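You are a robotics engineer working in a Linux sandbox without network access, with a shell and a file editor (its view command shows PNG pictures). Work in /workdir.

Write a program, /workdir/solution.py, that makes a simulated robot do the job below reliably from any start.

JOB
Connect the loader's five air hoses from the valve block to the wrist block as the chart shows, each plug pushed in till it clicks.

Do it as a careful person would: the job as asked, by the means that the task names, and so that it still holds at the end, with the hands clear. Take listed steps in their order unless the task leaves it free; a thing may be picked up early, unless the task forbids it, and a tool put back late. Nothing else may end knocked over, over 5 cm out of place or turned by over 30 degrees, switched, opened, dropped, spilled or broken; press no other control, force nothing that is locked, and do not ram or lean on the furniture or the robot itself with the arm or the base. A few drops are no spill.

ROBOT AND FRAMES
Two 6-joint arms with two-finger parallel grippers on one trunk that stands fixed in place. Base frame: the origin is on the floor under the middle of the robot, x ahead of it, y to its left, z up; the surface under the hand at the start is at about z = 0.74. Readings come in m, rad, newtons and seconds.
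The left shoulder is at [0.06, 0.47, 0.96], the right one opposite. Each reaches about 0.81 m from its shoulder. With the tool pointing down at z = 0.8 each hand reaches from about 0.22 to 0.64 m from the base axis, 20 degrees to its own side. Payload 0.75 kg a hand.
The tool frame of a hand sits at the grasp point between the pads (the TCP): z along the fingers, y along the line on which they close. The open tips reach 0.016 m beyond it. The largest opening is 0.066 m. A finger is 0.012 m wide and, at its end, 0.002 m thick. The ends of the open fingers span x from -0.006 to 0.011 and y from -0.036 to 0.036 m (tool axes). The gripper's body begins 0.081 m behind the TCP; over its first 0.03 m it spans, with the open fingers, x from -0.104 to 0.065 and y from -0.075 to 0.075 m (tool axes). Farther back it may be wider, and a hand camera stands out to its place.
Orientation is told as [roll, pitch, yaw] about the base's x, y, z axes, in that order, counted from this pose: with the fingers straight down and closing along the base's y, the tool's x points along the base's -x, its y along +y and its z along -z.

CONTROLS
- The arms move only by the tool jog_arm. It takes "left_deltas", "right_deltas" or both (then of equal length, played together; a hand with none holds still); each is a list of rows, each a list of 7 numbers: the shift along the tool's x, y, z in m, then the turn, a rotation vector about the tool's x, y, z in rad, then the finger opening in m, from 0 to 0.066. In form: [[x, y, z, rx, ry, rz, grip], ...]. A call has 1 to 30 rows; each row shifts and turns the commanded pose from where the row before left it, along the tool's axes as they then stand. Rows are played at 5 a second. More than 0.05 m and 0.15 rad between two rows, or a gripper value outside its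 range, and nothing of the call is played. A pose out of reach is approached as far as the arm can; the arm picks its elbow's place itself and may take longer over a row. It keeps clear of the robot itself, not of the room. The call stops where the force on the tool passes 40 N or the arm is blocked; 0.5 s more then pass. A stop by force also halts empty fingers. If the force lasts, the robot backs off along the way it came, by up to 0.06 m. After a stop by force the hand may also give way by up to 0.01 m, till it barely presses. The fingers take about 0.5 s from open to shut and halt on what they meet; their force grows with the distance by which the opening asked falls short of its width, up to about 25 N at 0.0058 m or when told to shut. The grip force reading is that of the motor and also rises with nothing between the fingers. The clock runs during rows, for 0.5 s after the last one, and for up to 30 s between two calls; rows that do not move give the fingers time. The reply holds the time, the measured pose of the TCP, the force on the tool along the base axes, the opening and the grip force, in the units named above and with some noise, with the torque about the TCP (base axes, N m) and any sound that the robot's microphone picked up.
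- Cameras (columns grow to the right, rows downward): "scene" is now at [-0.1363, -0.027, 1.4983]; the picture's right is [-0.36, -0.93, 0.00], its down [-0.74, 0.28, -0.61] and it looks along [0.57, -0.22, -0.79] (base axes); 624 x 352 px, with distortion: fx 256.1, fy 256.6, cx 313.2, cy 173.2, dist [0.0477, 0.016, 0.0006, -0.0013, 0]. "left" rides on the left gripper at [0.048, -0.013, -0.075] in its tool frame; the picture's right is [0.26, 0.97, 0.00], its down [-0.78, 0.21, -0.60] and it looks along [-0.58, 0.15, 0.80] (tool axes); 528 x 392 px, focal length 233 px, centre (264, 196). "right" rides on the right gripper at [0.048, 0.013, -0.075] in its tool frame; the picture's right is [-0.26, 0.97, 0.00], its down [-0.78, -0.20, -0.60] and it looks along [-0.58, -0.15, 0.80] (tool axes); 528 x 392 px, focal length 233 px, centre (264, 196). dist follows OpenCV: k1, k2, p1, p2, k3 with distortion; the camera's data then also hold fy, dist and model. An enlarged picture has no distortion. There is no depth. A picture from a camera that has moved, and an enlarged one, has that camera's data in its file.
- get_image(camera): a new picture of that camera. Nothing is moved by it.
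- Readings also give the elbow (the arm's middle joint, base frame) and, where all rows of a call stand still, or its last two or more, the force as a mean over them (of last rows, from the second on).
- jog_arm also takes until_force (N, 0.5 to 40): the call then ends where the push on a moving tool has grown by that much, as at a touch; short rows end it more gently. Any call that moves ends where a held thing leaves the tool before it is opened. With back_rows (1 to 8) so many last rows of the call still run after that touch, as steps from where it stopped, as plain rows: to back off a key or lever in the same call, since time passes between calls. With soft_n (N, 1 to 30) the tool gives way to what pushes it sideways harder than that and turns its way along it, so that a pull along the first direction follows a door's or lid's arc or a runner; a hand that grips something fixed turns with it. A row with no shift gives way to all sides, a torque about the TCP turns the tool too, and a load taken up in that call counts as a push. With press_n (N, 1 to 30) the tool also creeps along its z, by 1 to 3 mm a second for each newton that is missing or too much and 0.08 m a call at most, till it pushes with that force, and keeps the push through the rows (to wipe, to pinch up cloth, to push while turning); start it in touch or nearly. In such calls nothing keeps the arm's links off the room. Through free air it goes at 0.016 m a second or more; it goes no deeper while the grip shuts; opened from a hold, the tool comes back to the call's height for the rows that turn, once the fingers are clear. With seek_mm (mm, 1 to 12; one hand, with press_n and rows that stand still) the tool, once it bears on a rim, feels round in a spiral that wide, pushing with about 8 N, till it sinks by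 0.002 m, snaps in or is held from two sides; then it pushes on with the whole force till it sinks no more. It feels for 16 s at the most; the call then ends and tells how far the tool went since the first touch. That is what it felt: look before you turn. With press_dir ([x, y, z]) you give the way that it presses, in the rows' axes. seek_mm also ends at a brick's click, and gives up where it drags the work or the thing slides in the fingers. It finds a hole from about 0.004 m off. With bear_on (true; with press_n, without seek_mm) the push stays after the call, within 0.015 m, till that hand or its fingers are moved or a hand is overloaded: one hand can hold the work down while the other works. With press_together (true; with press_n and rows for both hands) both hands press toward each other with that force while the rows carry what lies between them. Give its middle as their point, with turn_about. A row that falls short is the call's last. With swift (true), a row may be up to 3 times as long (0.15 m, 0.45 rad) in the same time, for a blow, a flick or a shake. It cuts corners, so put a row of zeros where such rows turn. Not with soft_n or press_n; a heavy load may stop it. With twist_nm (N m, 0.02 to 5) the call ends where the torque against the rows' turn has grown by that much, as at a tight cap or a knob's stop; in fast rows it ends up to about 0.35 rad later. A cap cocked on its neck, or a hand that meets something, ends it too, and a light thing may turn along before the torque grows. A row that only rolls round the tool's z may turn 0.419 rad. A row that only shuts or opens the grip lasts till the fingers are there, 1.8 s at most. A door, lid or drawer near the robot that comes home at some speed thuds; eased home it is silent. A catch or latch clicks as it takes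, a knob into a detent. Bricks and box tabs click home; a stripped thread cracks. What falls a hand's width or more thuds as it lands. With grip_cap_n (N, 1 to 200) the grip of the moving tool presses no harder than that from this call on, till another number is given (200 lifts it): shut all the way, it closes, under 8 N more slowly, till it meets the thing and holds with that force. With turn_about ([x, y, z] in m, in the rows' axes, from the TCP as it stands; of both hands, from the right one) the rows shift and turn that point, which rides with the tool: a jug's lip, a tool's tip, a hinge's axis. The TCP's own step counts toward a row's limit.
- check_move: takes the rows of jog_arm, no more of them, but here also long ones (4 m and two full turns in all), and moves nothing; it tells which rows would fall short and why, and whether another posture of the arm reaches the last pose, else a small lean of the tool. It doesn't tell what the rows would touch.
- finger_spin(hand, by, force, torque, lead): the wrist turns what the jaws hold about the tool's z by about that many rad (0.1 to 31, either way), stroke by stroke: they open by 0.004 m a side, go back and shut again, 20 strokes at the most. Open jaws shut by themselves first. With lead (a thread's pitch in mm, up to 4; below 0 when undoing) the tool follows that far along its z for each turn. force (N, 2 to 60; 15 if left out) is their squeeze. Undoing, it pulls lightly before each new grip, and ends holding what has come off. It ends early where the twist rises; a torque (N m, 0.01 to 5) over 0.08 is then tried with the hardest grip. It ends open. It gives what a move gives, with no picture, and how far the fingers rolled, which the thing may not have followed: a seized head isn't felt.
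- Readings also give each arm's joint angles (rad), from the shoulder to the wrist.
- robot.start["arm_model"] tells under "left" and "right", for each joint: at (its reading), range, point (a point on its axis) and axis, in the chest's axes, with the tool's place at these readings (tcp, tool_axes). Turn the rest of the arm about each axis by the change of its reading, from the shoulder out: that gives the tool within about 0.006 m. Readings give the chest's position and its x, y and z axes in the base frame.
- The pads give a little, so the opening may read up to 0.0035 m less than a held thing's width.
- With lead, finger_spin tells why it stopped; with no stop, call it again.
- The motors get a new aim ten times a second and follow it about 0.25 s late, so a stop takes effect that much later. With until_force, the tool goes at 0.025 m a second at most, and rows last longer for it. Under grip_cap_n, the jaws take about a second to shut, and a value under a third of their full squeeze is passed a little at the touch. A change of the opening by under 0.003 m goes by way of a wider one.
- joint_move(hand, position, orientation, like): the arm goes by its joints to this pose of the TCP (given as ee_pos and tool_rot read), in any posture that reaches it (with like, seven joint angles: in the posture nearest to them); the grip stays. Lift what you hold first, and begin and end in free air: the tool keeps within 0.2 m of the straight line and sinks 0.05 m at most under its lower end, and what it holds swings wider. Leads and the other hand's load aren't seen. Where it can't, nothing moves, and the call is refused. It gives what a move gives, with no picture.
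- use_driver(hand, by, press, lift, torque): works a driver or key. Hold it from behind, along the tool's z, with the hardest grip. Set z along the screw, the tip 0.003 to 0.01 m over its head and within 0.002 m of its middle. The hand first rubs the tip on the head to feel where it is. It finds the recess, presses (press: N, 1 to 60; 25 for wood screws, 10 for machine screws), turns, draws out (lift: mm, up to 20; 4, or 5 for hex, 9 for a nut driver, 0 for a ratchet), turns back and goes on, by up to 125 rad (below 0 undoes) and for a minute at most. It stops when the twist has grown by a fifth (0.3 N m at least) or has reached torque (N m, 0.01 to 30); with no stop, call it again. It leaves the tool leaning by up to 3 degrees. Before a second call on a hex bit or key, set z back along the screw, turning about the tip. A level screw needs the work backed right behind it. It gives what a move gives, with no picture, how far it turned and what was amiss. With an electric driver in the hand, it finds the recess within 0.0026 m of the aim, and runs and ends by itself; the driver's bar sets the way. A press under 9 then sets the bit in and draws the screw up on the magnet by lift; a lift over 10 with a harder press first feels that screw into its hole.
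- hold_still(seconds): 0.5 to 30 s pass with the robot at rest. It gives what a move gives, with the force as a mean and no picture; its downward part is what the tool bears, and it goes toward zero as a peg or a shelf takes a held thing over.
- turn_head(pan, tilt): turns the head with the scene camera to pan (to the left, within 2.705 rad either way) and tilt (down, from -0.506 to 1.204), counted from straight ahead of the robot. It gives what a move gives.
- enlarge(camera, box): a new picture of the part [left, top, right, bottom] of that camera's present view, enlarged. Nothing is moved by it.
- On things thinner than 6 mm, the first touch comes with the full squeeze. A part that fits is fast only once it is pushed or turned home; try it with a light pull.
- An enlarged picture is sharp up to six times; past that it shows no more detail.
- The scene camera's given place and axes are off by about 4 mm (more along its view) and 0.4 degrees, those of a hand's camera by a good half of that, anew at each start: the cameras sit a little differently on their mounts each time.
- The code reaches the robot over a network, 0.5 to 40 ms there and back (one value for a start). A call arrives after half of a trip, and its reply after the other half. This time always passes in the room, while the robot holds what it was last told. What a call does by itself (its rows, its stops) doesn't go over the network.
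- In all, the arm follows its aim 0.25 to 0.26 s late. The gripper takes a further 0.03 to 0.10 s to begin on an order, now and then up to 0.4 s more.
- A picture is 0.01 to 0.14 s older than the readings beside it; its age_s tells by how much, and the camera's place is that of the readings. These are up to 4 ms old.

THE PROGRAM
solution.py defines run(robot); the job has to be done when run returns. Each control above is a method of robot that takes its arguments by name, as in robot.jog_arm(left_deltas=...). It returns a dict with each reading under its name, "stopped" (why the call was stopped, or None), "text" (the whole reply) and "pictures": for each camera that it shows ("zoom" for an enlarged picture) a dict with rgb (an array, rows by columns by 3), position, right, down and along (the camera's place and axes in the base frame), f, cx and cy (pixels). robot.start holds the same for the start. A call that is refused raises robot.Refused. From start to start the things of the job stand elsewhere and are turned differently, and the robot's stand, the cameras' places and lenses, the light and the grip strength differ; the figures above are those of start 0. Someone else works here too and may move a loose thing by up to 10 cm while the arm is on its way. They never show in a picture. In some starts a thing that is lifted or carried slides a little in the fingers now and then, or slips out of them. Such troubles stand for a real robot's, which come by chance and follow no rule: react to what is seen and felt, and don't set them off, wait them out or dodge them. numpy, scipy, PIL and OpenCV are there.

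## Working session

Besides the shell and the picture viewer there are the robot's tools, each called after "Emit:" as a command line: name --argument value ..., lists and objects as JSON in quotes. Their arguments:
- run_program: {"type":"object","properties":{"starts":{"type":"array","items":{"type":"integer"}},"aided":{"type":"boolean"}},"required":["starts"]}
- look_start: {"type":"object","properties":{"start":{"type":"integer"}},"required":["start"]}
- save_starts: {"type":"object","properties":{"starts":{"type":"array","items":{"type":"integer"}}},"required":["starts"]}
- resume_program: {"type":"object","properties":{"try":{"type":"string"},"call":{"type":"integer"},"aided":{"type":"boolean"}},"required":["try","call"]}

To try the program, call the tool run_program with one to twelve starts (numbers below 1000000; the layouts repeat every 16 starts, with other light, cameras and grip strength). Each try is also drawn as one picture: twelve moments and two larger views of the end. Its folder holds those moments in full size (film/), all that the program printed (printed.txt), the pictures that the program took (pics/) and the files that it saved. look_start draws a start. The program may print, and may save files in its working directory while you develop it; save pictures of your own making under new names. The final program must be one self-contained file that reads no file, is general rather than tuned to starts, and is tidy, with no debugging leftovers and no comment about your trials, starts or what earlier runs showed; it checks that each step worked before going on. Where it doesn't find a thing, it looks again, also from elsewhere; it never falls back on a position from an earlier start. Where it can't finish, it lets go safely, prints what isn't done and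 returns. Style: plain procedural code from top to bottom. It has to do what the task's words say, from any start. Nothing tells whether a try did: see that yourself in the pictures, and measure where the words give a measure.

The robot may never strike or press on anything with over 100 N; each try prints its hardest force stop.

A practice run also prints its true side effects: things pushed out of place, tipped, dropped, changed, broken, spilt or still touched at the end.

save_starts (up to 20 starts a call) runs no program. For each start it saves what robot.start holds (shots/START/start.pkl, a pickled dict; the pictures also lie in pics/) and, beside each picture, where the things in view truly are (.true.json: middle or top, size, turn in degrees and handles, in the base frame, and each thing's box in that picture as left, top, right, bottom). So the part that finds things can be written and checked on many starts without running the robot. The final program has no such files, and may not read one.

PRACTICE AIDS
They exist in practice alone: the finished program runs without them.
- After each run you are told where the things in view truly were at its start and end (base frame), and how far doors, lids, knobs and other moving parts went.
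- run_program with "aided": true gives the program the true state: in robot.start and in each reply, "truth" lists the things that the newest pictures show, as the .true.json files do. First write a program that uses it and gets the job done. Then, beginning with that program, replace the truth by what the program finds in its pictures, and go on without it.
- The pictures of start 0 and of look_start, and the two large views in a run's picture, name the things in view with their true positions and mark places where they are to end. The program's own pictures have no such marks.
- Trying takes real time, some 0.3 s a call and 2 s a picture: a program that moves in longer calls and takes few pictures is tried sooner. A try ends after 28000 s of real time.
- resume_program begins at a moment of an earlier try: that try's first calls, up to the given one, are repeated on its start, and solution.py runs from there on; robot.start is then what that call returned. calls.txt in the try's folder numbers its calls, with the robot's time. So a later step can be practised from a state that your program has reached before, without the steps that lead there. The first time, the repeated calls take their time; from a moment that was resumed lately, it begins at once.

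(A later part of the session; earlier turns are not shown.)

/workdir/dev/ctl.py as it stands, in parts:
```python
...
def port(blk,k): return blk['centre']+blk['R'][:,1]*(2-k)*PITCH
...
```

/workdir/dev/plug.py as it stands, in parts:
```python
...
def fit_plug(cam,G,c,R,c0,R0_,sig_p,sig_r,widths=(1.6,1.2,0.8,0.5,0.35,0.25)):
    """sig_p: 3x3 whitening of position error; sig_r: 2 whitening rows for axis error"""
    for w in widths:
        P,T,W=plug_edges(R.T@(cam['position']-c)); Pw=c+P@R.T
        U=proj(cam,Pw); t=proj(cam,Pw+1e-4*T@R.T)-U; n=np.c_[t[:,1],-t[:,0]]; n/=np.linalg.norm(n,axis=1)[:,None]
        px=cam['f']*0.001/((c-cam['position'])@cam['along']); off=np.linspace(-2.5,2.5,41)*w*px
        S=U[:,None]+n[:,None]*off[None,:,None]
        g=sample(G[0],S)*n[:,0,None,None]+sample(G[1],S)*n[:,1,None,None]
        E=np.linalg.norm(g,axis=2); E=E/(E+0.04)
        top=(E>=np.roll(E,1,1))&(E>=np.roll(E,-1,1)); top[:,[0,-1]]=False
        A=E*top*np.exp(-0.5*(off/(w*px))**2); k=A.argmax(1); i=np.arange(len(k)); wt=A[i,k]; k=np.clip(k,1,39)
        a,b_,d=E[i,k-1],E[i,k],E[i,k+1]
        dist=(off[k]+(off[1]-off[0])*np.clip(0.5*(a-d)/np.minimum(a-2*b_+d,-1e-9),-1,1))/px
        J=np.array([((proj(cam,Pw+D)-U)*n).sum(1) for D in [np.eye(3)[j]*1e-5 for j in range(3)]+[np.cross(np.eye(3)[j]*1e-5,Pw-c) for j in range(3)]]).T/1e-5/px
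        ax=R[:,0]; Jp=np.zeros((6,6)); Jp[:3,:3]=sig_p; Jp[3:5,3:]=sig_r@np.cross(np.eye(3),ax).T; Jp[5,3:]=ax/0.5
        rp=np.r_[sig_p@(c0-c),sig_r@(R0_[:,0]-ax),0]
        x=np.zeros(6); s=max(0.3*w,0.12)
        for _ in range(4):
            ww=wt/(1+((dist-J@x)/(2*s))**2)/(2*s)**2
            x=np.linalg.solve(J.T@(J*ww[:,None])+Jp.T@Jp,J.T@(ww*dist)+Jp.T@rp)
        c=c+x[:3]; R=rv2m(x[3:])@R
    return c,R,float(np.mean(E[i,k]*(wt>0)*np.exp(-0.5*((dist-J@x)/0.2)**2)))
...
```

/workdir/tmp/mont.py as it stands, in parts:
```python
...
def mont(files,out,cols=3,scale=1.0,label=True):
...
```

View /workdir/tmp/a.png

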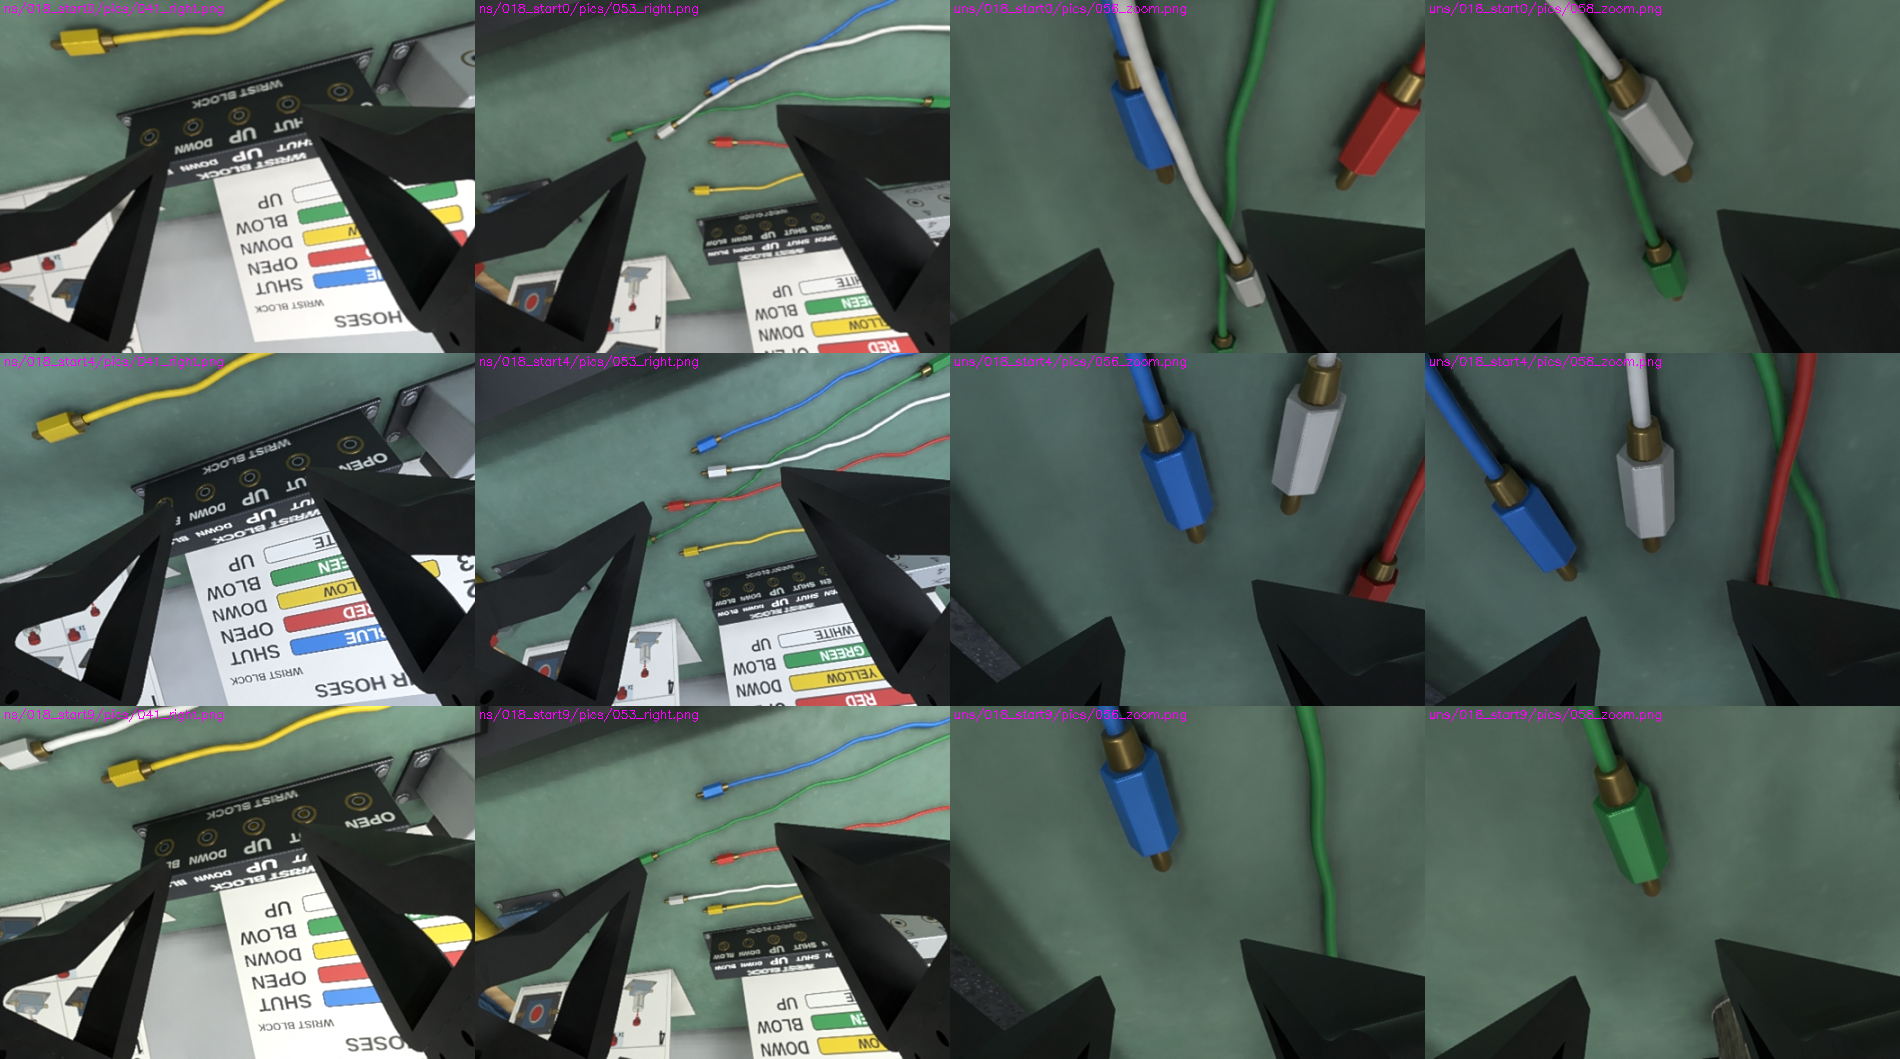

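```bash
mkdir -p /workdir/src; cd /workdir; cat > src/p1_vision.py <<'E'
"""Connect the loader's five air hoses from the valve block to the wrist block as the chart shows.

A plug's frame has x along its nose and its origin in the middle of its hexagon. A block's frame has x into its
ports and its origin at the mouth of the middle port. Lengths are in m, angles in rad, forces in N.
"""
import cv2
import numpy as np
from scipy.optimize import least_squares, linear_sum_assignment

UP = np.array([0.0, 0.0, 1.0])
TOOL_DOWN = np.diag([-1.0, 1.0, -1.0])
HANDS = ('left', 'right')
COLOURS = ('blue', 'red', 'yellow', 'green', 'white')

TABLE_Z = 0.74
PORT_Z = 0.785
PORT_PITCH = 0.0442
BLOCK_TOP = 0.0357
RING_RADII = (0.0078, 0.0102)
FACE_RES = 0.0005

HEX_RADIUS = 0.0088
HEX_HALF = 0.0128
NOSE_RADIUS = 0.0033
NOSE_TIP = 0.0252
FERRULE_RADII = (0.0056, 0.0046)
FERRULE_END = -0.0211
HOSE_RADIUS = 0.003
LYING_Z = TABLE_Z + 0.0076


# ---------------------------------------------------------------- geometry and pictures

def unit(vector):
    return np.asarray(vector, float) / np.linalg.norm(vector)


def rotation(vector):
    return cv2.Rodrigues(np.asarray(vector, float))[0]


def rotation_vector(matrix):
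    skew = np.array([matrix[2, 1] - matrix[1, 2], matrix[0, 2] - matrix[2, 0], matrix[1, 0] - matrix[0, 1]]) / 2
    return skew if np.linalg.norm(skew) < 1e-3 and np.trace(matrix) > 0 else cv2.Rodrigues(matrix)[0].ravel()


def frame_along(axis, roll=0.0):
    """A frame with x along the axis and y level, then rolled about x."""
    side = unit(np.cross(UP, axis))
    return np.c_[unit(axis), side, np.cross(unit(axis), side)] @ rotation([roll, 0, 0])


def project(view, points):
    rays = np.asarray(points) - view['position']
    depth = np.maximum(rays @ view['along'], 1e-3)
    return np.stack([view['f'] * (rays @ view['right']) / depth + view['cx'],
                     view['f'] * (rays @ view['down']) / depth + view['cy']], -1)


def corrected(view, error, pivot):
    """The view with its camera turned about the pivot by error[3:] and shifted by error[:3]."""
    turn = rotation(error[3:])
    axes = {name: turn @ view[name] for name in ('right', 'down', 'along')}
    return {**view, **axes, 'position': pivot + turn @ (view['position'] - pivot) + error[:3]}


def rectify(view, origin, across, down, width, height, res):
    """The picture on a plane: pixel (i, j) shows the point origin + res * (i * across + j * down)."""
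    lens = np.array([[view['f'], 0, view['cx'] - 0.5], [0, view['f'], view['cy'] - 0.5], [0, 0, 1]])
    axes = np.array([view['right'], view['down'], view['along']])
    mapping = lens @ axes @ np.c_[across * res, down * res, origin - view['position']]
    return cv2.warpPerspective(view['rgb'].astype(np.float32), mapping, (width, height),
                               flags=cv2.INTER_LINEAR | cv2.WARP_INVERSE_MAP)


def sample(image, pixels):
    """Values at a grid of (column, row) places."""
    return cv2.remap(image, pixels.astype(np.float32), None, cv2.INTER_LINEAR)


def blur(image, sigma):
    return cv2.GaussianBlur(image, (0, 0), sigma)


def ramp(value, zero, one):
    return np.clip((value - zero) / (one - zero), 0, 1)


def vertex(before, at, after):
    """Where the parabola through three neighbouring values has its top."""
    return np.clip(0.5 * (before - after) / np.minimum(before - 2 * at + after, -1e-9), -1, 1)


def peak(score):
    """Column, row and height of the highest point; the height is -1 where that lies on the border."""
    j, i = np.unravel_index(score.argmax(), score.shape)
    if 0 < i < score.shape[1] - 1 and 0 < j < score.shape[0] - 1:
        return i + vertex(*score[j, i - 1:i + 2]), j + vertex(*score[j - 1:j + 2, i]), float(score[j, i])
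    return i, j, -1.0


def mat_colour(view):
    """Log colour of the green mat, which every other colour is judged against; None if too little of it shows."""
    logs = np.log(blur(view['rgb'].astype(np.float32), 1.5)[::3, ::3].reshape(-1, 3) + 4)
    tint = (logs[:, 0] + logs[:, 2]) / 2 - logs[:, 1]
    mat = logs[(tint > -0.42) & (tint < -0.09) & (logs[:, 1] > np.log(45)) & (np.abs(logs[:, 0] - logs[:, 2]) < 0.45)]
    if len(mat) < 200:
        return None
    return (np.median(mat - mat[:, 1:2], 0) + np.median(mat[:, 1])).astype(np.float32)


def colour_maps(image, mat):
    """How far each pixel is of each hose colour, of brass and of the mat, from 0 to 1."""
    logs = np.log(image + 4) - mat
    red, blue = logs[..., 0] - logs[..., 1], logs[..., 2] - logs[..., 1]
    lit = ramp(logs.max(-1), -1.6, -1.2)
    warm = ramp(red, 0.08, 0.2) * ramp(red, 0.8, 0.6) * lit
    return {'blue': ramp(blue - red, 0.35, 0.75) * ramp(blue, 0.15, 0.4) * lit,
            'red': ramp(red, 0.6, 0.95) * lit,
            'yellow': warm * ramp(blue, -0.5, -0.85),
            'green': ramp(red, -0.17, -0.36) * ramp(blue, -0.08, -0.25) * lit,
            'white': ramp(red, 0.06, 0.15) * ramp(np.hypot(red - 0.21, blue - 0.08), 0.25, 0.15)
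            * ramp(logs[..., 1], -0.55, -0.2),
            'brass': warm * ramp(blue, -0.05, -0.2),
            'mat': ramp(np.hypot(red, blue), 0.2, 0.12) * lit}


# ---------------------------------------------------------------- the blocks

def brassiness(image):
    image = image + 12
    return np.log(np.minimum(image[..., 0], 1.3 * image[..., 1]) / image[..., 2])


def ring_score(image, res):
    """Correlation of a rectified face with a port's brass ring."""
    steps = np.arange(-int(0.015 / res), int(0.015 / res) + 1) * res
    radius = np.hypot(*np.meshgrid(steps, steps))
    inside = radius < 0.0145
    ring = np.exp(-0.5 * ((radius - np.mean(RING_RADII)) / 0.0013) ** 2)
    ring = unit((ring - ring[inside].mean()) * inside).astype(np.float32)
    disc = (inside / inside.sum()).astype(np.float32)
    brass = brassiness(image)
    spread = np.maximum(cv2.filter2D(brass * brass, -1, disc) - cv2.filter2D(brass, -1, disc) ** 2, 0)
    return cv2.filter2D(brass, -1, ring) / np.sqrt((spread + 0.03 ** 2) * inside.sum())


def find_port_rows(view, middle):
    """The two best rows of five rings around a point, from left to right, as (score, centre, yaw)."""
    res, found, rows = 0.001, [], []
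    for yaw in np.radians(np.arange(-12, 12.1, 1.5)):
        ahead, left, _ = rotation(UP * yaw).T
        origin = np.r_[middle[:2], PORT_Z] + 0.2 * ahead + 0.5 * left
        rings = cv2.dilate(ring_score(rectify(view, origin, -left, -ahead, 1000, 400, res), res), np.ones((3, 3)))
        five = np.array([np.roll(rings, round(k * PORT_PITCH / res), 1) for k in range(-2, 3)])
        score = (five.mean(0) + five.min(0)) / 2
        for _ in range(3):
            j, i = np.unravel_index(score.argmax(), score.shape)
            found.append((score[j, i], origin - res * (i * left + j * ahead), yaw))
            score[:, max(0, i - 200):i + 200] = -1
    for row in sorted(found, key=lambda row: -row[0]):
        if all(np.linalg.norm(row[1] - other[1]) > 0.2 for other in rows):
            rows.append(row)
    return sorted(rows[:2], key=lambda row: -row[1][1])


def block_faces(block):
    """The planes of the front and of the top, as rectify takes them."""
    ahead, left, _ = block['frame'].T
    corner = block['centre'] + 0.14 * left
    return [(corner + 0.06 * UP, -left, -UP, 560, 240, FACE_RES),
            (corner + 0.07 * ahead + BLOCK_TOP * UP, -left, -ahead, 560, 180, FACE_RES)]


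def texture(image):
    grey = np.log(image[..., :2].mean(2) + 20)
    return blur(grey, 1.2) - blur(grey, 5)


def measure_block(view, centre, yaw):
    """A block's frame from its five rings, with patches of its lettering to know it by; None without the rings."""
    places = np.arange(2, -3, -1)
    for _ in range(3):
        left, rings, scores = rotation(UP * yaw)[:, 1], [], []
        for place in places:
            origin = centre + left * (place * PORT_PITCH + 0.025) + UP * 0.025
            i, j, score = peak(ring_score(rectify(view, origin, -left, -UP, 101, 101, FACE_RES), FACE_RES)[34:67, 34:67])
            ray = origin - FACE_RES * ((i + 34) * left + (j + 34) * UP) - view['position']
            rings.append(view['position'] + ray * (PORT_Z - view['position'][2]) / ray[2])
            scores.append(score)
        centre, step = np.mean(rings, 0), places @ np.array(rings) / 10
        yaw = np.arctan2(-step[0], step[1])
    note('block', centre, np.degrees(yaw), np.array(scores), np.linalg.norm(step))
    if min(scores) < 0.25 or abs(np.linalg.norm(step) - PORT_PITCH) > 0.002:
        return None
    block = {'centre': centre, 'frame': rotation(UP * yaw), 'patches': []}
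    columns = 280 - 89 * places
    front = ([(i, 120, 26, 26) for i in columns] + [(i + d, 76, 22, 18) for i in columns for d in (-14, 14)]
             + [(i, 170, 24, 16) for i in 280 + 36 * places])
    top = [(i + d, 112, 22, 22) for i in columns for d in (-14, 14)] + [(i, 66, 26, 18) for i in 280 + 40 * places]
    pictures = [rectify(view, *face) for face in block_faces(block)]
    for picture, boxes in zip(pictures, (front, top)):
        fine = texture(picture)
        block['patches'].append([(i, j, fine[j - h:j + h + 1, i - w:i + w + 1].copy()) for i, j, w, h in boxes])
    block['labels'] = [lettering(pictures[1][86:136, i - 44:i + 45]) for i in columns]
    return block


def port_place(block, port):
    return block['centre'] + block['frame'][:, 1] * (2 - port) * PORT_PITCH


def match_patches(view, block, reach):
    """Pairs of a point on the block and the pixel where the view shows it."""
    pairs = []
    for face, patches in zip(block_faces(block), block['patches']):
        origin, across, down = face[:3]
        fine = np.pad(texture(rectify(view, *face)), reach)
        for i, j, patch in patches:
            h, w = patch.shape[0] // 2, patch.shape[1] // 2
            window = fine[j - h:j + h + 1 + 2 * reach, i - w:i + w + 1 + 2 * reach]
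            di, dj, score = peak(cv2.matchTemplate(window, patch, cv2.TM_CCOEFF_NORMED))
            if score > 0.6:
                point = origin + FACE_RES * (i * across + j * down)
                pairs.append((point, project(view, point + FACE_RES * ((di - reach) * across + (dj - reach) * down))))
    return pairs


def locate_hand(view, blocks, tcp, guess):
    """How far the hand truly is from its reading (shift, turn), by the blocks in its camera; None if unsure."""
    error = guess
    for reach in (40, 12, 5):
        pairs = [pair for block in blocks for pair in match_patches(corrected(view, error, tcp), block, reach)]
        if len(pairs) < 6:
            return None
        points, pixels = map(np.array, zip(*pairs))
        weights = np.linalg.norm(points - view['position'], axis=1)[:, None] / view['f'] / 0.0003

        def misfit(trial):
            misses = (project(corrected(view, trial, tcp), points) - pixels) * weights
            return np.r_[misses.ravel(), (trial - guess) / np.repeat([0.01, 0.06], 3)]

        for scale in (10, 3, 1) if reach > 10 else (1,):
            error = least_squares(misfit, error, loss='cauchy', f_scale=scale, x_scale=np.repeat([0.001, 0.01], 3)).x
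    agreeing = np.sum(np.hypot(*misfit(error)[:-6].reshape(-1, 2).T) < 3)
    note('locate', error[:3] * 1e3, np.degrees(error[3:]), agreeing)
    return error if agreeing >= 9 else None


# ---------------------------------------------------------------- the chart

def lettering(image):
    """The shape of the word or digit in a picture, light or dark, as a unit vector."""
    grey = image.mean(2)
    ink = np.abs(grey - np.median(grey))
    count, parts, boxes, _ = cv2.connectedComponentsWithStats((ink > 0.45 * np.percentile(ink, 98)).astype(np.uint8))
    height, width = ink.shape
    letters = [k for k, (i, j, w, h, _) in enumerate(boxes) if k and 0.2 * height < h < height and w < width]
    if not letters:
        return np.zeros(48 * 20)
    i, j, w, h = cv2.boundingRect(np.isin(parts, letters).astype(np.uint8))
    shape = blur(cv2.resize(ink[j:j + h, i:i + w], (48, 20), interpolation=cv2.INTER_AREA), 1.0).ravel()
    return unit(shape - shape.mean())


def find_bars(image, mat):
    """Left and right end of the chart's bar of each colour but white, in pixels; None if one is missing."""
    maps, bars = colour_maps(image, mat), {}
    for colour in COLOURS[:4]:
        mask = cv2.morphologyEx((maps[colour] > 0.5).astype(np.uint8), cv2.MORPH_CLOSE, np.ones((1, 9)))
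        outlines = [cv2.convexHull(outline) for outline in cv2.findContours(mask, cv2.RETR_EXTERNAL, 1)[0]]
        for outline in sorted(outlines, key=cv2.contourArea, reverse=True):
            sides = sorted(cv2.minAreaRect(outline)[1])
            if sides[0] > 6 and 4 < sides[1] / sides[0] < 14 and cv2.contourArea(outline) > 0.8 * np.prod(sides):
                pixels = np.argwhere(cv2.fillConvexPoly(np.zeros_like(mask), outline, 1))[:, ::-1]
                middle = pixels.mean(0)
                along = np.linalg.eigh(np.cov(pixels.T))[1][:, 1]
                half = np.sqrt(3) * np.std(pixels @ along) * along * np.sign(along[0])
                bars[colour] = np.array([middle - half, middle + half])
                break
    return bars if len(bars) == 4 else None


def read_chart(view, mat, blocks, middle):
    """For each colour, its port on the valve block and on the wrist block; None if the chart can't be read."""
    left = blocks[0]['frame'][:, 1]
    image = rectify(view, middle + 0.3 * left + 0.2 * UP, -left, -UP, 800, 530, 0.00075)
    bars = find_bars(image, mat)
    if bars is None:
        return None
    order = sorted(bars, key=lambda colour: bars[colour][:, 1].mean())
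    ends = np.concatenate([bars[colour] for colour in order])
    readings = []
    for white in range(5):
        upright = np.array([(x, 75 + 50 * row) for row in range(5) if row != white for x in (100, 400)], float)
        mapping = cv2.findHomography(ends, upright)[0]
        if mapping is None or np.abs(cv2.perspectiveTransform(ends[None], mapping) - upright).max() > 5:
            continue
        sheet = cv2.warpPerspective(image, mapping, (560, 350))
        likeness, ports = 0, []
        for block, columns in zip(blocks, (slice(25, 92), slice(408, 550))):
            words = [lettering(sheet[50 + 50 * row:100 + 50 * row, columns]) for row in range(5)]
            match = np.array(words) @ np.array(block['labels']).T
            rows, chosen = linear_sum_assignment(-match)
            likeness += match[rows, chosen].mean() / 2
            ports.append(chosen.tolist())
            note('chart', white, match[rows, chosen], np.sort(match, 1)[:, -2])
        readings.append((likeness, dict(zip(order[:white] + ['white'] + order[white:], zip(*ports)))))
    likeness, chart = max(readings, key=lambda reading: reading[0], default=(0, None))
    return chart if likeness > 0.6 else None
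E
cat > tmp/t1.py <<'E'
import sys,pickle,glob,time,numpy as np
np.set_printoptions(precision=3,suppress=True,linewidth=200)
def note(*a): print('   ',*a)
exec(open('src/p1_vision.py').read())
for s in (0,4,5,9,12,14):
    log=pickle.load(open(f'runs/018_start{s}/log.pkl','rb'))
    Z=[list(r['pictures'].values())[0] for n,k,r,_ in log if n=='enlarge' and k['camera']=='scene']
    t=time.time(); rows=find_port_rows(Z[0],np.array([0.55,-0.08]))
    print(s,[r[0] for r in rows])
    B=[measure_block(z,*r[1:]) for z,r in zip(Z[1:3],rows)]
    print(read_chart(Z[5],mat_colour(Z[0]),B,np.array([0.73,-0.05,0.87])),time.time()-t)
E
python3 tmp/t1.py
```

```text
0 [np.float64(0.4472925263359696), np.float64(0.6513899059416499)]
    block [0.515 0.08  0.785] -0.17958231115517512 [0.726 0.91  0.917 0.914 0.911] 0.04434693842261945
    block [ 0.514 -0.202  0.785] -0.19753444629365335 [0.938 0.948 0.948 0.938 0.939] 0.04420706750813856
    chart 0 [0.224 0.977 0.979 0.974 0.99 ] [0.244 0.254 0.549 0.602 0.153]
    chart 0 [-0.146  0.956  0.947  0.906  0.903] [0.1   0.059 0.278 0.241 0.256]
    chart 4 [0.977 0.979 0.974 0.99  0.966] [0.254 0.549 0.602 0.153 0.521]
    chart 4 [0.956 0.947 0.906 0.903 0.974] [0.059 0.278 0.241 0.256 0.135]
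{'blue': (0, 1), 'red': (1, 0), 'yellow': (2, 3), 'green': (3, 4), 'white': (4, 2)} 4.146852254867554
4 [np.float64(0.4137405733029371), np.float64(0.6565894042947815)]
    block [0.519 0.08  0.785] -0.045342760936567354 [0.89  0.506 0.902 0.901 0.905] 0.04449726467152167
    block [ 0.519 -0.203  0.785] -0.04831625627873033 [0.951 0.946 0.948 0.946 0.944] 0.044534934641878805
    chart 0 [0.212 0.978 0.983 0.985 0.955] [0.212 0.28  0.562 0.583 0.156]
    chart 0 [-0.219  0.947  0.932  0.864  0.938] [0.083 0.107 0.338 0.253 0.201]
    chart 4 [0.978 0.983 0.985 0.955 0.929] [0.28  0.562 0.583 0.156 0.508]
    chart 4 [ 0.947  0.932  0.864  0.938 -0.168] [0.107 0.338 0.253 0.201 0.076]
{'blue': (0, 1), 'red': (1, 0), 'yellow': (2, 3), 'green': (3, 4), 'white': (4, 2)} 3.2880115509033203
5 [np.float64(0.6183457441608796), np.float64(0.6956247005477222)]
    block [0.515 0.136 0.785] -0.15038824916694654 [0.927 0.929 0.927 0.929 0.929] 0.044223997546860225
    block [ 0.514 -0.145  0.785] -0.14200311634008814 [0.959 0.967 0.968 0.966 0.957] 0.044094174040448804
    chart 0 [0.27  0.965 0.979 0.96  0.977] [0.27  0.281 0.578 0.611 0.05 ]
    chart 0 [-0.193  0.959  0.941  0.929  0.944] [0.048 0.131 0.277 0.256 0.246]
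    chart 4 [0.965 0.979 0.96  0.977 0.963] [0.281 0.578 0.611 0.05  0.508]
    chart 4 [0.959 0.941 0.929 0.944 0.964] [0.131 0.277 0.256 0.246 0.16 ]
{'blue': (0, 1), 'red': (1, 0), 'yellow': (2, 3), 'green': (3, 4), 'white': (4, 2)} 2.8422255516052246
9 [np.float64(0.34984759066096616), np.float64(0.6352157652607724)]
    block [0.512 0.079 0.785] -0.4490427821840746 [0.452 0.631 0.413 0.621 0.918] 0.04404441817831618
    block [ 0.51  -0.201  0.785] -0.4755921860726173 [0.943 0.84  0.928 0.943 0.938] 0.043949912712261174
    chart 0 [0.237 0.985 0.968 0.977 0.991] [0.237 0.281 0.591 0.577 0.113]
    chart 0 [-0.13   0.931  0.919  0.847  0.841] [0.042 0.094 0.274 0.215 0.261]
    chart 4 [0.985 0.968 0.977 0.991 0.941] [0.281 0.591 0.577 0.113 0.527]
    chart 4 [0.931 0.919 0.847 0.841 0.978] [0.094 0.274 0.215 0.261 0.116]
{'blue': (0, 1), 'red': (1, 0), 'yellow': (2, 3), 'green': (3, 4), 'white': (4, 2)} 2.731602191925049
12 [np.float64(0.5751222405282519), np.float64(0.6746314930516195)]
    block [0.513 0.13  0.785] -0.13188169180268075 [0.893 0.889 0.9   0.886 0.898] 0.04347796055163345
    block [ 0.513 -0.147  0.785] -0.13825231276814623 [0.945 0.942 0.949 0.941 0.94 ] 0.04352231062034466
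    chart 0 [ 0.212 -0.061  0.987  0.982  0.984] [0.27  0.093 0.559 0.6   0.159]
    chart 0 [-0.156  0.949  0.975  0.971  0.799] [0.065 0.121 0.253 0.273 0.251]
    chart 4 [-0.164  0.987  0.982  0.984  0.94 ] [0.093 0.559 0.6   0.159 0.473]
    chart 4 [0.949 0.975 0.971 0.799 0.968] [0.121 0.253 0.273 0.251 0.166]
{'blue': (0, 1), 'red': (1, 0), 'yellow': (2, 3), 'green': (3, 4), 'white': (4, 2)} 4.931350946426392
14 [np.float64(0.304427434943607), np.float64(0.43336891541743927)]
    block [0.511 0.08  0.785] -0.2354789493884358 [0.459 0.673 0.511 0.689 0.426] 0.04376102302312821
    block [ 0.51  -0.198  0.785] -0.24552578335794756 [0.947 0.508 0.94  0.943 0.549] 0.04373364144388987
    chart 0 [0.277 0.981 0.981 0.965 0.965] [0.277 0.293 0.579 0.585 0.108]
    chart 0 [-0.13   0.959  0.966  0.966  0.942] [0.059 0.123 0.276 0.27  0.289]
    chart 4 [0.981 0.981 0.965 0.965 0.972] [0.293 0.579 0.585 0.108 0.531]
    chart 4 [ 0.959  0.966  0.966  0.942 -0.186] [0.123 0.276 0.27  0.289 0.21 ]
{'blue': (0, 1), 'red': (1, 0), 'yellow': (2, 3), 'green': (3, 4), 'white': (4, 2)} 3.41658353805542
```

```bash
cd /workdir; cat > tmp/t2.py <<'E'
import sys,pickle,glob,time,numpy as np
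sys.path.insert(0,'tmp'); from mont import mont
np.set_printoptions(precision=3,suppress=True,linewidth=200)
def note(*a): pass
src=open('src/p1_vision.py').read().replace("        likeness, ports = 0, []","        likeness, ports = 0, []; ims.append(sheet[...,::-1].astype(np.uint8)) if white==4 else 0")
exec(src)
ims=[]
for s in (4,12,14,9):
    log=pickle.load(open(f'runs/018_start{s}/log.pkl','rb'))
    Z=[list(r['pictures'].values())[0] for n,k,r,_ in log if n=='enlarge' and k['camera']=='scene']
    rows=find_port_rows(Z[0],np.array([0.55,-0.08]))
    B=[measure_block(z,*r[1:]) for z,r in zip(Z[1:3],rows)]
    read_chart(Z[5],mat_colour(Z[0]),B,np.array([0.73,-0.05,0.87]))
    for z,b in zip(Z[1:3],B): ims.append(np.vstack([rectify(z,*f) for f in block_faces(b)[::-1]])[...,::-1].astype(np.uint8))
mont(ims,'tmp/a.png',3)
E
python3 tmp/t2.py
```

```text
(no output)
```

View /workdir/tmp/a.png

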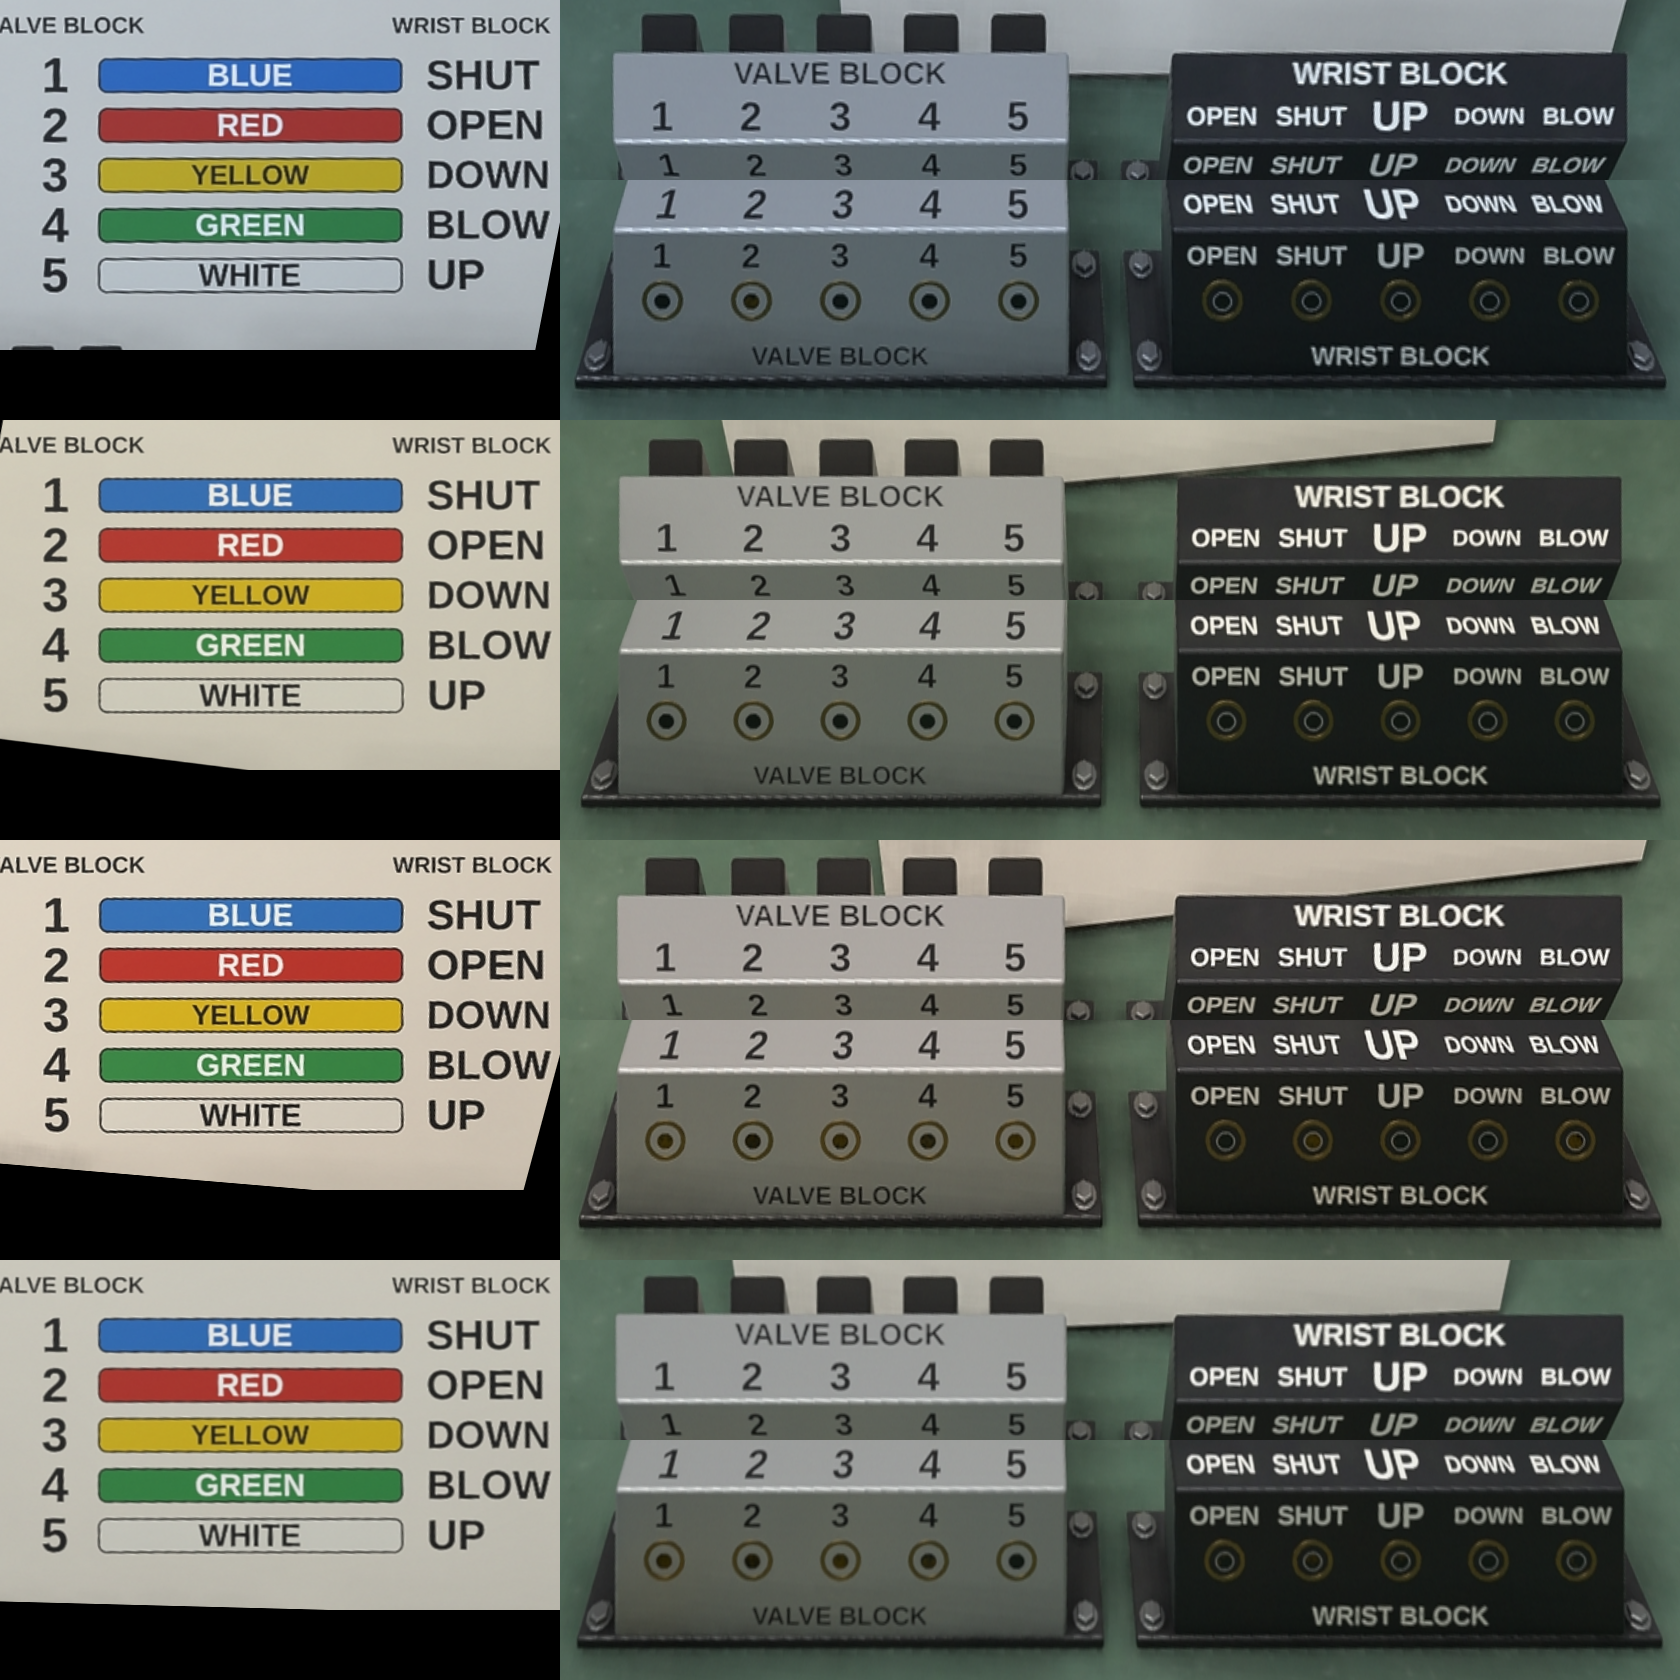

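```bash
cd /workdir; python3 - <<'E'
s=open('src/p1_vision.py').read()
s=s.replace("    inside = radius < 0.0145\n","    inside = (radius > 0.005) & (radius < 0.0145)\n")
s=s.replace("""    count, parts, boxes, _ = cv2.connectedComponentsWithStats((ink > 0.45 * np.percentile(ink, 98)).astype(np.uint8))
    height, width = ink.shape
    letters = [k for k, (i, j, w, h, _) in enumerate(boxes) if k and 0.2 * height < h < height and w < width]
""","""    _, parts, boxes, _ = cv2.connectedComponentsWithStats((ink > 0.45 * np.percentile(ink, 98)).astype(np.uint8))
    letters = [k for k, (_, top, _, height, _) in enumerate(boxes) if 0 < top < len(ink) - height and height > 10]
""")
s=s.replace("slice(408, 550)","slice(410, 555)")
s=s.replace("""        yaw = np.arctan2(-step[0], step[1])
    note(""","""        yaw = np.arctan2(-step[0], step[1])
        view = {**view, 'position': centre + (view['position'] - centre) * PORT_PITCH / np.linalg.norm(step)}
    note(""")
s=s.replace("abs(np.linalg.norm(step) - PORT_PITCH) > 0.002","abs(np.linalg.norm(step) - PORT_PITCH) > 0.0005")
s=s.replace("min(scores) < 0.25","min(scores) < 0.4")
open('src/p1_vision.py','w').write(s)
E
cat > src/p2_plugs.py <<'E'


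# ---------------------------------------------------------------- plugs and rings

def table_maps(view, mat, middle, size, res):
    """Colour maps of a patch of the table seen from above; columns run along x and rows along y."""
    origin = np.r_[np.asarray(middle[:2]) - np.asarray(size) / 2, LYING_Z]
    width, height = (np.asarray(size) / res).astype(int)
    image = rectify(view, origin, np.array([1.0, 0, 0]), np.array([0, 1.0, 0]), width, height, res)
    return {**colour_maps(blur(image, 0.6), mat), 'origin': origin[:2], 'res': res}


def cover(maps, name, centres, headings, along, across):
    """Mean of a map over the points (along, across), in mm, of a plug at each centre and heading."""
    x, y = [grid.ravel() / 1000 for grid in np.meshgrid(along, across)]
    cos, sin = np.cos(np.atleast_1d(headings))[:, None], np.sin(np.atleast_1d(headings))[:, None]
    points = np.atleast_2d(centres)[:, None, :2] + np.stack([cos * x - sin * y, sin * x + cos * y], -1)
    return sample(maps[name], (points - maps['origin']) / maps['res']).mean(1)


def find_plugs(maps, colour):
    """The plugs of a colour that lie on the table: thick bars with brass at both ends and a hose behind."""
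    thick = blur(maps[colour], 0.005 / maps['res'])
    tops = (thick > 0.5) & (thick == cv2.dilate(thick, np.ones((int(0.015 / maps['res']),) * 2)))
    shifts = np.arange(-0.006, 0.0061, 0.001)
    dx, dy, headings = [grid.ravel() for grid in np.meshgrid(shifts, shifts, np.radians(np.arange(0, 360, 4)))]
    plugs = []
    for j, i in sorted(np.argwhere(tops), key=lambda top: -thick[tuple(top)])[:8]:
        centres = maps['origin'] + maps['res'] * np.array([i, j]) + np.c_[dx, dy]
        body = cover(maps, colour, centres, headings, (-11, -6, 0, 6, 11), (-6, -2, 2, 6))
        around = (cover(maps, colour, centres, headings, (-10, 0, 10), (-12, 12))
                  + cover(maps, colour, centres, headings, (-18, 18), (-8, 8))) / 2
        ferrule = cover(maps, 'brass', centres, headings, (-19, -17), (-2, 0, 2))
        nose = cover(maps, 'brass', centres, headings, (19, 22), (-1, 1))
        hose = (cover(maps, colour, centres, headings, (-26, -29, -32, -36), (-1, 1))
                - cover(maps, colour, centres, headings, (29, 32, 36), (-1, 1)))
        score = 0.5 * body - 0.4 * around + 0.15 * ferrule + 0.1 * nose + 0.25 * hose
        k = score.argmax()
        note('   blob', colour, centres[k], np.array([score[k], body[k], around[k], ferrule[k], nose[k], hose[k]]))
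        if score[k] > 0.55 and ferrule[k] + nose[k] > 0.5:
            plugs.append({'colour': colour, 'centre': np.r_[centres[k], LYING_Z], 'score': score[k],
                          'axis': np.array([np.cos(headings[k]), np.sin(headings[k]), 0])})
    return plugs
E
cat > tmp/t3.py <<'E'
import sys,pickle,glob,time,numpy as np
sys.path.insert(0,'tmp'); from mont import mont
np.set_printoptions(precision=3,suppress=True,linewidth=200)
N=[]
def note(*a): N.append(a)
exec(open('src/p1_vision.py').read()+open('src/p2_plugs.py').read())
ims=[]
for s in (0,4,5,9,12,14):
    log=pickle.load(open(f'runs/018_start{s}/log.pkl','rb'))
    T=[t for l in log for t in l[2].get('truth',[]) if t['name'].endswith('plug')]
    Z=[list(r['pictures'].values())[0] for n,k,r,_ in log if n=='enlarge' and k['camera']=='scene']
    for z,mid in zip(Z[3:5],([0.34,0.12],[0.34,-0.3])):
        N.clear(); t0=time.time(); M=table_maps(z,mat_colour(z),mid,(0.33,0.56),0.001)
        P=[p for c in COLOURS for p in find_plugs(M,c)]
        print(s,round(time.time()-t0,1))
        for n in N:
            t=min([t for t in T if t['name'].startswith(n[1])],key=lambda t:np.linalg.norm(t['centre'][:2]-n[2]))
            d=np.linalg.norm(t['centre'][:2]-n[2])
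            if d>0.015 or n[3][0]<0.8: print('   ',n[1],n[2],n[3],'miss',round(d*1e3))
        im=sum(M[k][...,None]*np.array(c) for k,c in dict(blue=(255,0,0),red=(0,0,255),yellow=(0,160,160),green=(0,255,0),white=(255,255,255),brass=(0,60,100),mat=(40,50,40)).items()).clip(0,255).astype(np.uint8)
        for p in P:
            a=(p['centre'][:2]-M['origin'])/M['res']; cv2.arrowedLine(im,tuple(a.astype(int).tolist()),tuple((a+p['axis'][:2]*40).astype(int).tolist()),(255,0,255),1)
        ims.append(im)
mont(ims,'tmp/a.png',6)
E
python3 tmp/t1.py | grep -v chart; python3 tmp/t3.py
```

```text
0 [np.float64(0.6032001726218981), np.float64(0.6422006848799042)]
    block [0.515 0.08  0.785] -0.17874498834051505 [0.906 0.907 0.913 0.914 0.915] 0.04420003878843254
    block [ 0.514 -0.202  0.785] -0.1984238903609852 [0.934 0.944 0.945 0.934 0.936] 0.04420022170340816
{'blue': (0, 1), 'red': (1, 0), 'yellow': (2, 3), 'green': (3, 4), 'white': (4, 2)} 3.5745949745178223
4 [np.float64(0.5347315386895067), np.float64(0.6588313637490977)]
    block [0.519 0.08  0.785] -0.04306130266594182 [0.908 0.924 0.918 0.921 0.925] 0.04420030815492436
    block [ 0.519 -0.203  0.785] -0.052358178458192274 [0.955 0.95  0.951 0.952 0.951] 0.0441996525734067
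{'blue': (0, 1), 'red': (1, 0), 'yellow': (2, 3), 'green': (3, 4), 'white': (4, 2)} 3.019690990447998
5 [np.float64(0.6374755984783713), np.float64(0.6903295714055999)]
    block [0.515 0.136 0.785] -0.14955798700337025 [0.928 0.929 0.928 0.929 0.931] 0.04420000369459242
    block [ 0.514 -0.145  0.785] -0.1375754730673286 [0.966 0.97  0.97  0.97  0.967] 0.04420006792429261
{'blue': (0, 1), 'red': (1, 0), 'yellow': (2, 3), 'green': (3, 4), 'white': (4, 2)} 3.0829052925109863
9 [np.float64(0.6537579938652238), np.float64(0.6405527645725853)]
    block [0.512 0.079 0.785] -0.44297071195946797 [0.923 0.92  0.928 0.924 0.923] 0.04419976343928162
    block [ 0.51  -0.201  0.785] -0.47722699203775404 [0.948 0.948 0.949 0.948 0.946] 0.04419981929605702
{'blue': (0, 1), 'red': (1, 0), 'yellow': (2, 3), 'green': (3, 4), 'white': (4, 2)} 3.1519534587860107
12 [np.float64(0.570682494900444), np.float64(0.6732048675541382)]
    block [0.513 0.13  0.785] -0.1311832857840735 [0.902 0.908 0.91  0.905 0.908] 0.04419971765744543
    block [ 0.513 -0.147  0.785] -0.13838635638255573 [0.951 0.95  0.954 0.953 0.948] 0.04419989760967811
{'blue': (0, 1), 'red': (1, 0), 'yellow': (2, 3), 'green': (3, 4), 'white': (4, 2)} 3.0590591430664062
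14 [np.float64(0.6915634065800845), np.float64(0.5514781381317088)]
    block [0.511 0.08  0.785] -0.23326436942199033 [0.917 0.914 0.921 0.917 0.92 ] 0.04420000319446993
    block [ 0.51  -0.198  0.785] -0.25280249086933804 [0.949 0.931 0.942 0.943 0.926] 0.04419985229040612
{'blue': (0, 1), 'red': (1, 0), 'yellow': (2, 3), 'green': (3, 4), 'white': (4, 2)} 3.053621292114258
0 1.2
    yellow [ 0.42 -0.01] [0.65  0.397 0.    1.    0.662 0.944] miss 165
    white [0.444 0.283] [0.483 1.    0.668 0.    0.    1.   ] miss 210
    white [0.445 0.283] [0.477 1.    0.683 0.    0.    1.   ] miss 211
    white [0.446 0.283] [0.476 1.    0.685 0.    0.    1.   ] miss 211
    white [0.447 0.283] [0.45 1.   0.75 0.   0.   1.  ] miss 212
    white [0.448 0.283] [0.45 1.   0.75 0.   0.   1.  ] miss 213
    white [0.449 0.283] [0.45 1.   0.75 0.   0.   1.  ] miss 213
    white [0.45  0.283] [0.45 1.   0.75 0.   0.   1.  ] miss 214
    white [0.451 0.283] [0.45 1.   0.75 0.   0.   1.  ] miss 215
0 1.3
    green [ 0.311 -0.331] [0.506 0.42  0.125 0.    1.    0.985] miss 66
    white [ 0.411 -0.521] [0.488 0.99  0.643 0.    0.    1.   ] miss 217
    white [ 0.42  -0.552] [0.549 0.888 0.362 0.    0.    0.998] miss 249
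    white [ 0.368 -0.497] [0.471 0.683 0.302 0.    0.    1.   ] miss 180
    white [ 0.453 -0.574] [0.328 0.278 0.    0.    0.    0.756] miss 283
    white [ 0.298 -0.247] [0.492 0.499 0.01  0.    0.    0.984] miss 80
    white [ 0.276 -0.192] [0.544 0.5   0.    0.    0.458 0.995] miss 139
    white [ 0.281 -0.204] [0.504 0.511 0.    0.    0.    0.995] miss 126
4 1.9
    white [0.447 0.283] [0.48  1.    0.674 0.    0.    1.   ] miss 177
    white [0.448 0.283] [0.477 1.    0.682 0.    0.    1.   ] miss 178
    white [0.449 0.283] [0.476 1.    0.684 0.    0.    1.   ] miss 178
    white [0.45  0.283] [0.45 1.   0.75 0.   0.   1.  ] miss 179
    white [0.451 0.283] [0.45 1.   0.75 0.   0.   1.  ] miss 180
    white [0.452 0.283] [0.45 1.   0.75 0.   0.   1.  ] miss 181
    white [0.453 0.283] [0.45 1.   0.75 0.   0.   1.  ] miss 182
    white [0.454 0.283] [0.45 1.   0.75 0.   0.   1.  ] miss 183
4 0.9
    white [ 0.406 -0.534] [0.493 0.996 0.638 0.    0.    1.   ] miss 306
    white [ 0.436 -0.543] [0.571 0.932 0.361 0.    0.    0.998] miss 325
    white [ 0.32  -0.196] [0.466 0.476 0.    0.    0.    0.914] miss 48
5 1.0
    white [0.445 0.338] [0.452 1.    0.74  0.    0.    0.993] miss 232
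    white [0.446 0.338] [0.45 1.   0.75 0.   0.   1.  ] miss 232
    white [0.447 0.338] [0.45 1.   0.75 0.   0.   1.  ] miss 233
    white [0.448 0.338] [0.45 1.   0.75 0.   0.   1.  ] miss 233
    white [0.449 0.338] [0.45 1.   0.75 0.   0.   1.  ] miss 234
    white [0.45  0.338] [0.45 1.   0.75 0.   0.   1.  ] miss 234
    white [0.451 0.338] [0.45 1.   0.75 0.   0.   1.  ] miss 235
    white [0.452 0.338] [0.45 1.   0.75 0.   0.   1.  ] miss 235
5 0.7
    white [ 0.419 -0.46 ] [0.53  0.997 0.495 0.    0.    0.919] miss 145
    white [ 0.42 -0.49] [0.565 0.919 0.342 0.    0.    0.97 ] miss 175
    white [ 0.384 -0.459] [0.48  0.803 0.428 0.    0.    1.   ] miss 151
9 1.3
    white [0.443 0.281] [0.477 1.    0.683 0.    0.    1.   ] miss 176
    white [0.444 0.281] [0.463 1.    0.717 0.    0.    0.999] miss 176
    white [0.445 0.281] [0.45 1.   0.75 0.   0.   1.  ] miss 176
    white [0.446 0.281] [0.45 1.   0.75 0.   0.   1.  ] miss 176
    white [0.447 0.281] [0.45 1.   0.75 0.   0.   1.  ] miss 176
    white [0.448 0.281] [0.45 1.   0.75 0.   0.   1.  ] miss 176
    white [0.449 0.281] [0.45 1.   0.75 0.   0.   1.  ] miss 176
    white [0.45  0.281] [0.45 1.   0.75 0.   0.   1.  ] miss 176
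9 1.6
    white [ 0.407 -0.519] [0.506 0.998 0.608 0.    0.    1.   ] miss 164
    white [ 0.414 -0.549] [0.573 0.908 0.307 0.    0.    0.967] miss 193
    white [ 0.452 -0.574] [0.263 0.289 0.    0.    0.    0.473] miss 220
    white [ 0.43  -0.159] [0.496 0.495 0.003 0.    0.    1.   ] miss 197
    white [ 0.419 -0.238] [0.497 0.5   0.003 0.    0.    0.992] miss 118
    white [ 0.43  -0.169] [0.479 0.485 0.03  0.    0.    0.996] miss 187
    white [ 0.434 -0.038] [0.5   0.5   0.    0.    0.    0.999] miss 144
12 1.3
    yellow [0.438 0.072] [0.734 0.485 0.011 1.    0.964 1.   ] miss 101
    white [0.441 0.329] [0.479 1.    0.678 0.    0.    1.   ] miss 164
    white [0.442 0.329] [0.474 1.    0.69  0.    0.    1.   ] miss 164
    white [0.443 0.329] [0.472 1.    0.695 0.    0.    1.   ] miss 165
    white [0.444 0.329] [0.45 1.   0.75 0.   0.   1.  ] miss 166
    white [0.445 0.329] [0.45 1.   0.75 0.   0.   1.  ] miss 167
    white [0.446 0.329] [0.45 1.   0.75 0.   0.   1.  ] miss 167
    white [0.447 0.329] [0.45 1.   0.75 0.   0.   1.  ] miss 168
    white [0.448 0.329] [0.45 1.   0.75 0.   0.   1.  ] miss 169
12 1.1
    white [ 0.401 -0.465] [0.489 1.    0.652 0.    0.    1.   ] miss 237
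    white [ 0.419 -0.486] [0.569 0.953 0.386 0.    0.    0.988] miss 263
    white [ 0.454 -0.512] [0.342 0.333 0.    0.    0.    0.704] miss 301
    white [ 0.316 -0.101] [0.486 0.476 0.003 0.    0.    0.999] miss 140
14 1.5
    white [0.442 0.281] [0.471 1.    0.697 0.    0.    1.   ] miss 157
    white [0.443 0.281] [0.455 1.    0.737 0.    0.    1.   ] miss 158
    white [0.444 0.281] [0.45 1.   0.75 0.   0.   1.  ] miss 158
    white [0.445 0.281] [0.45 1.   0.75 0.   0.   1.  ] miss 159
    white [0.446 0.281] [0.45 1.   0.75 0.   0.   1.  ] miss 160
    white [0.447 0.281] [0.45 1.   0.75 0.   0.   1.  ] miss 161
    white [0.448 0.281] [0.45 1.   0.75 0.   0.   1.  ] miss 161
    white [0.449 0.281] [0.45 1.   0.75 0.   0.   1.  ] miss 162
14 1.0
    white [ 0.412 -0.513] [0.502 0.993 0.567 0.    0.    0.929] miss 237
    white [ 0.417 -0.544] [0.552 0.9   0.37  0.    0.    0.999] miss 268
```

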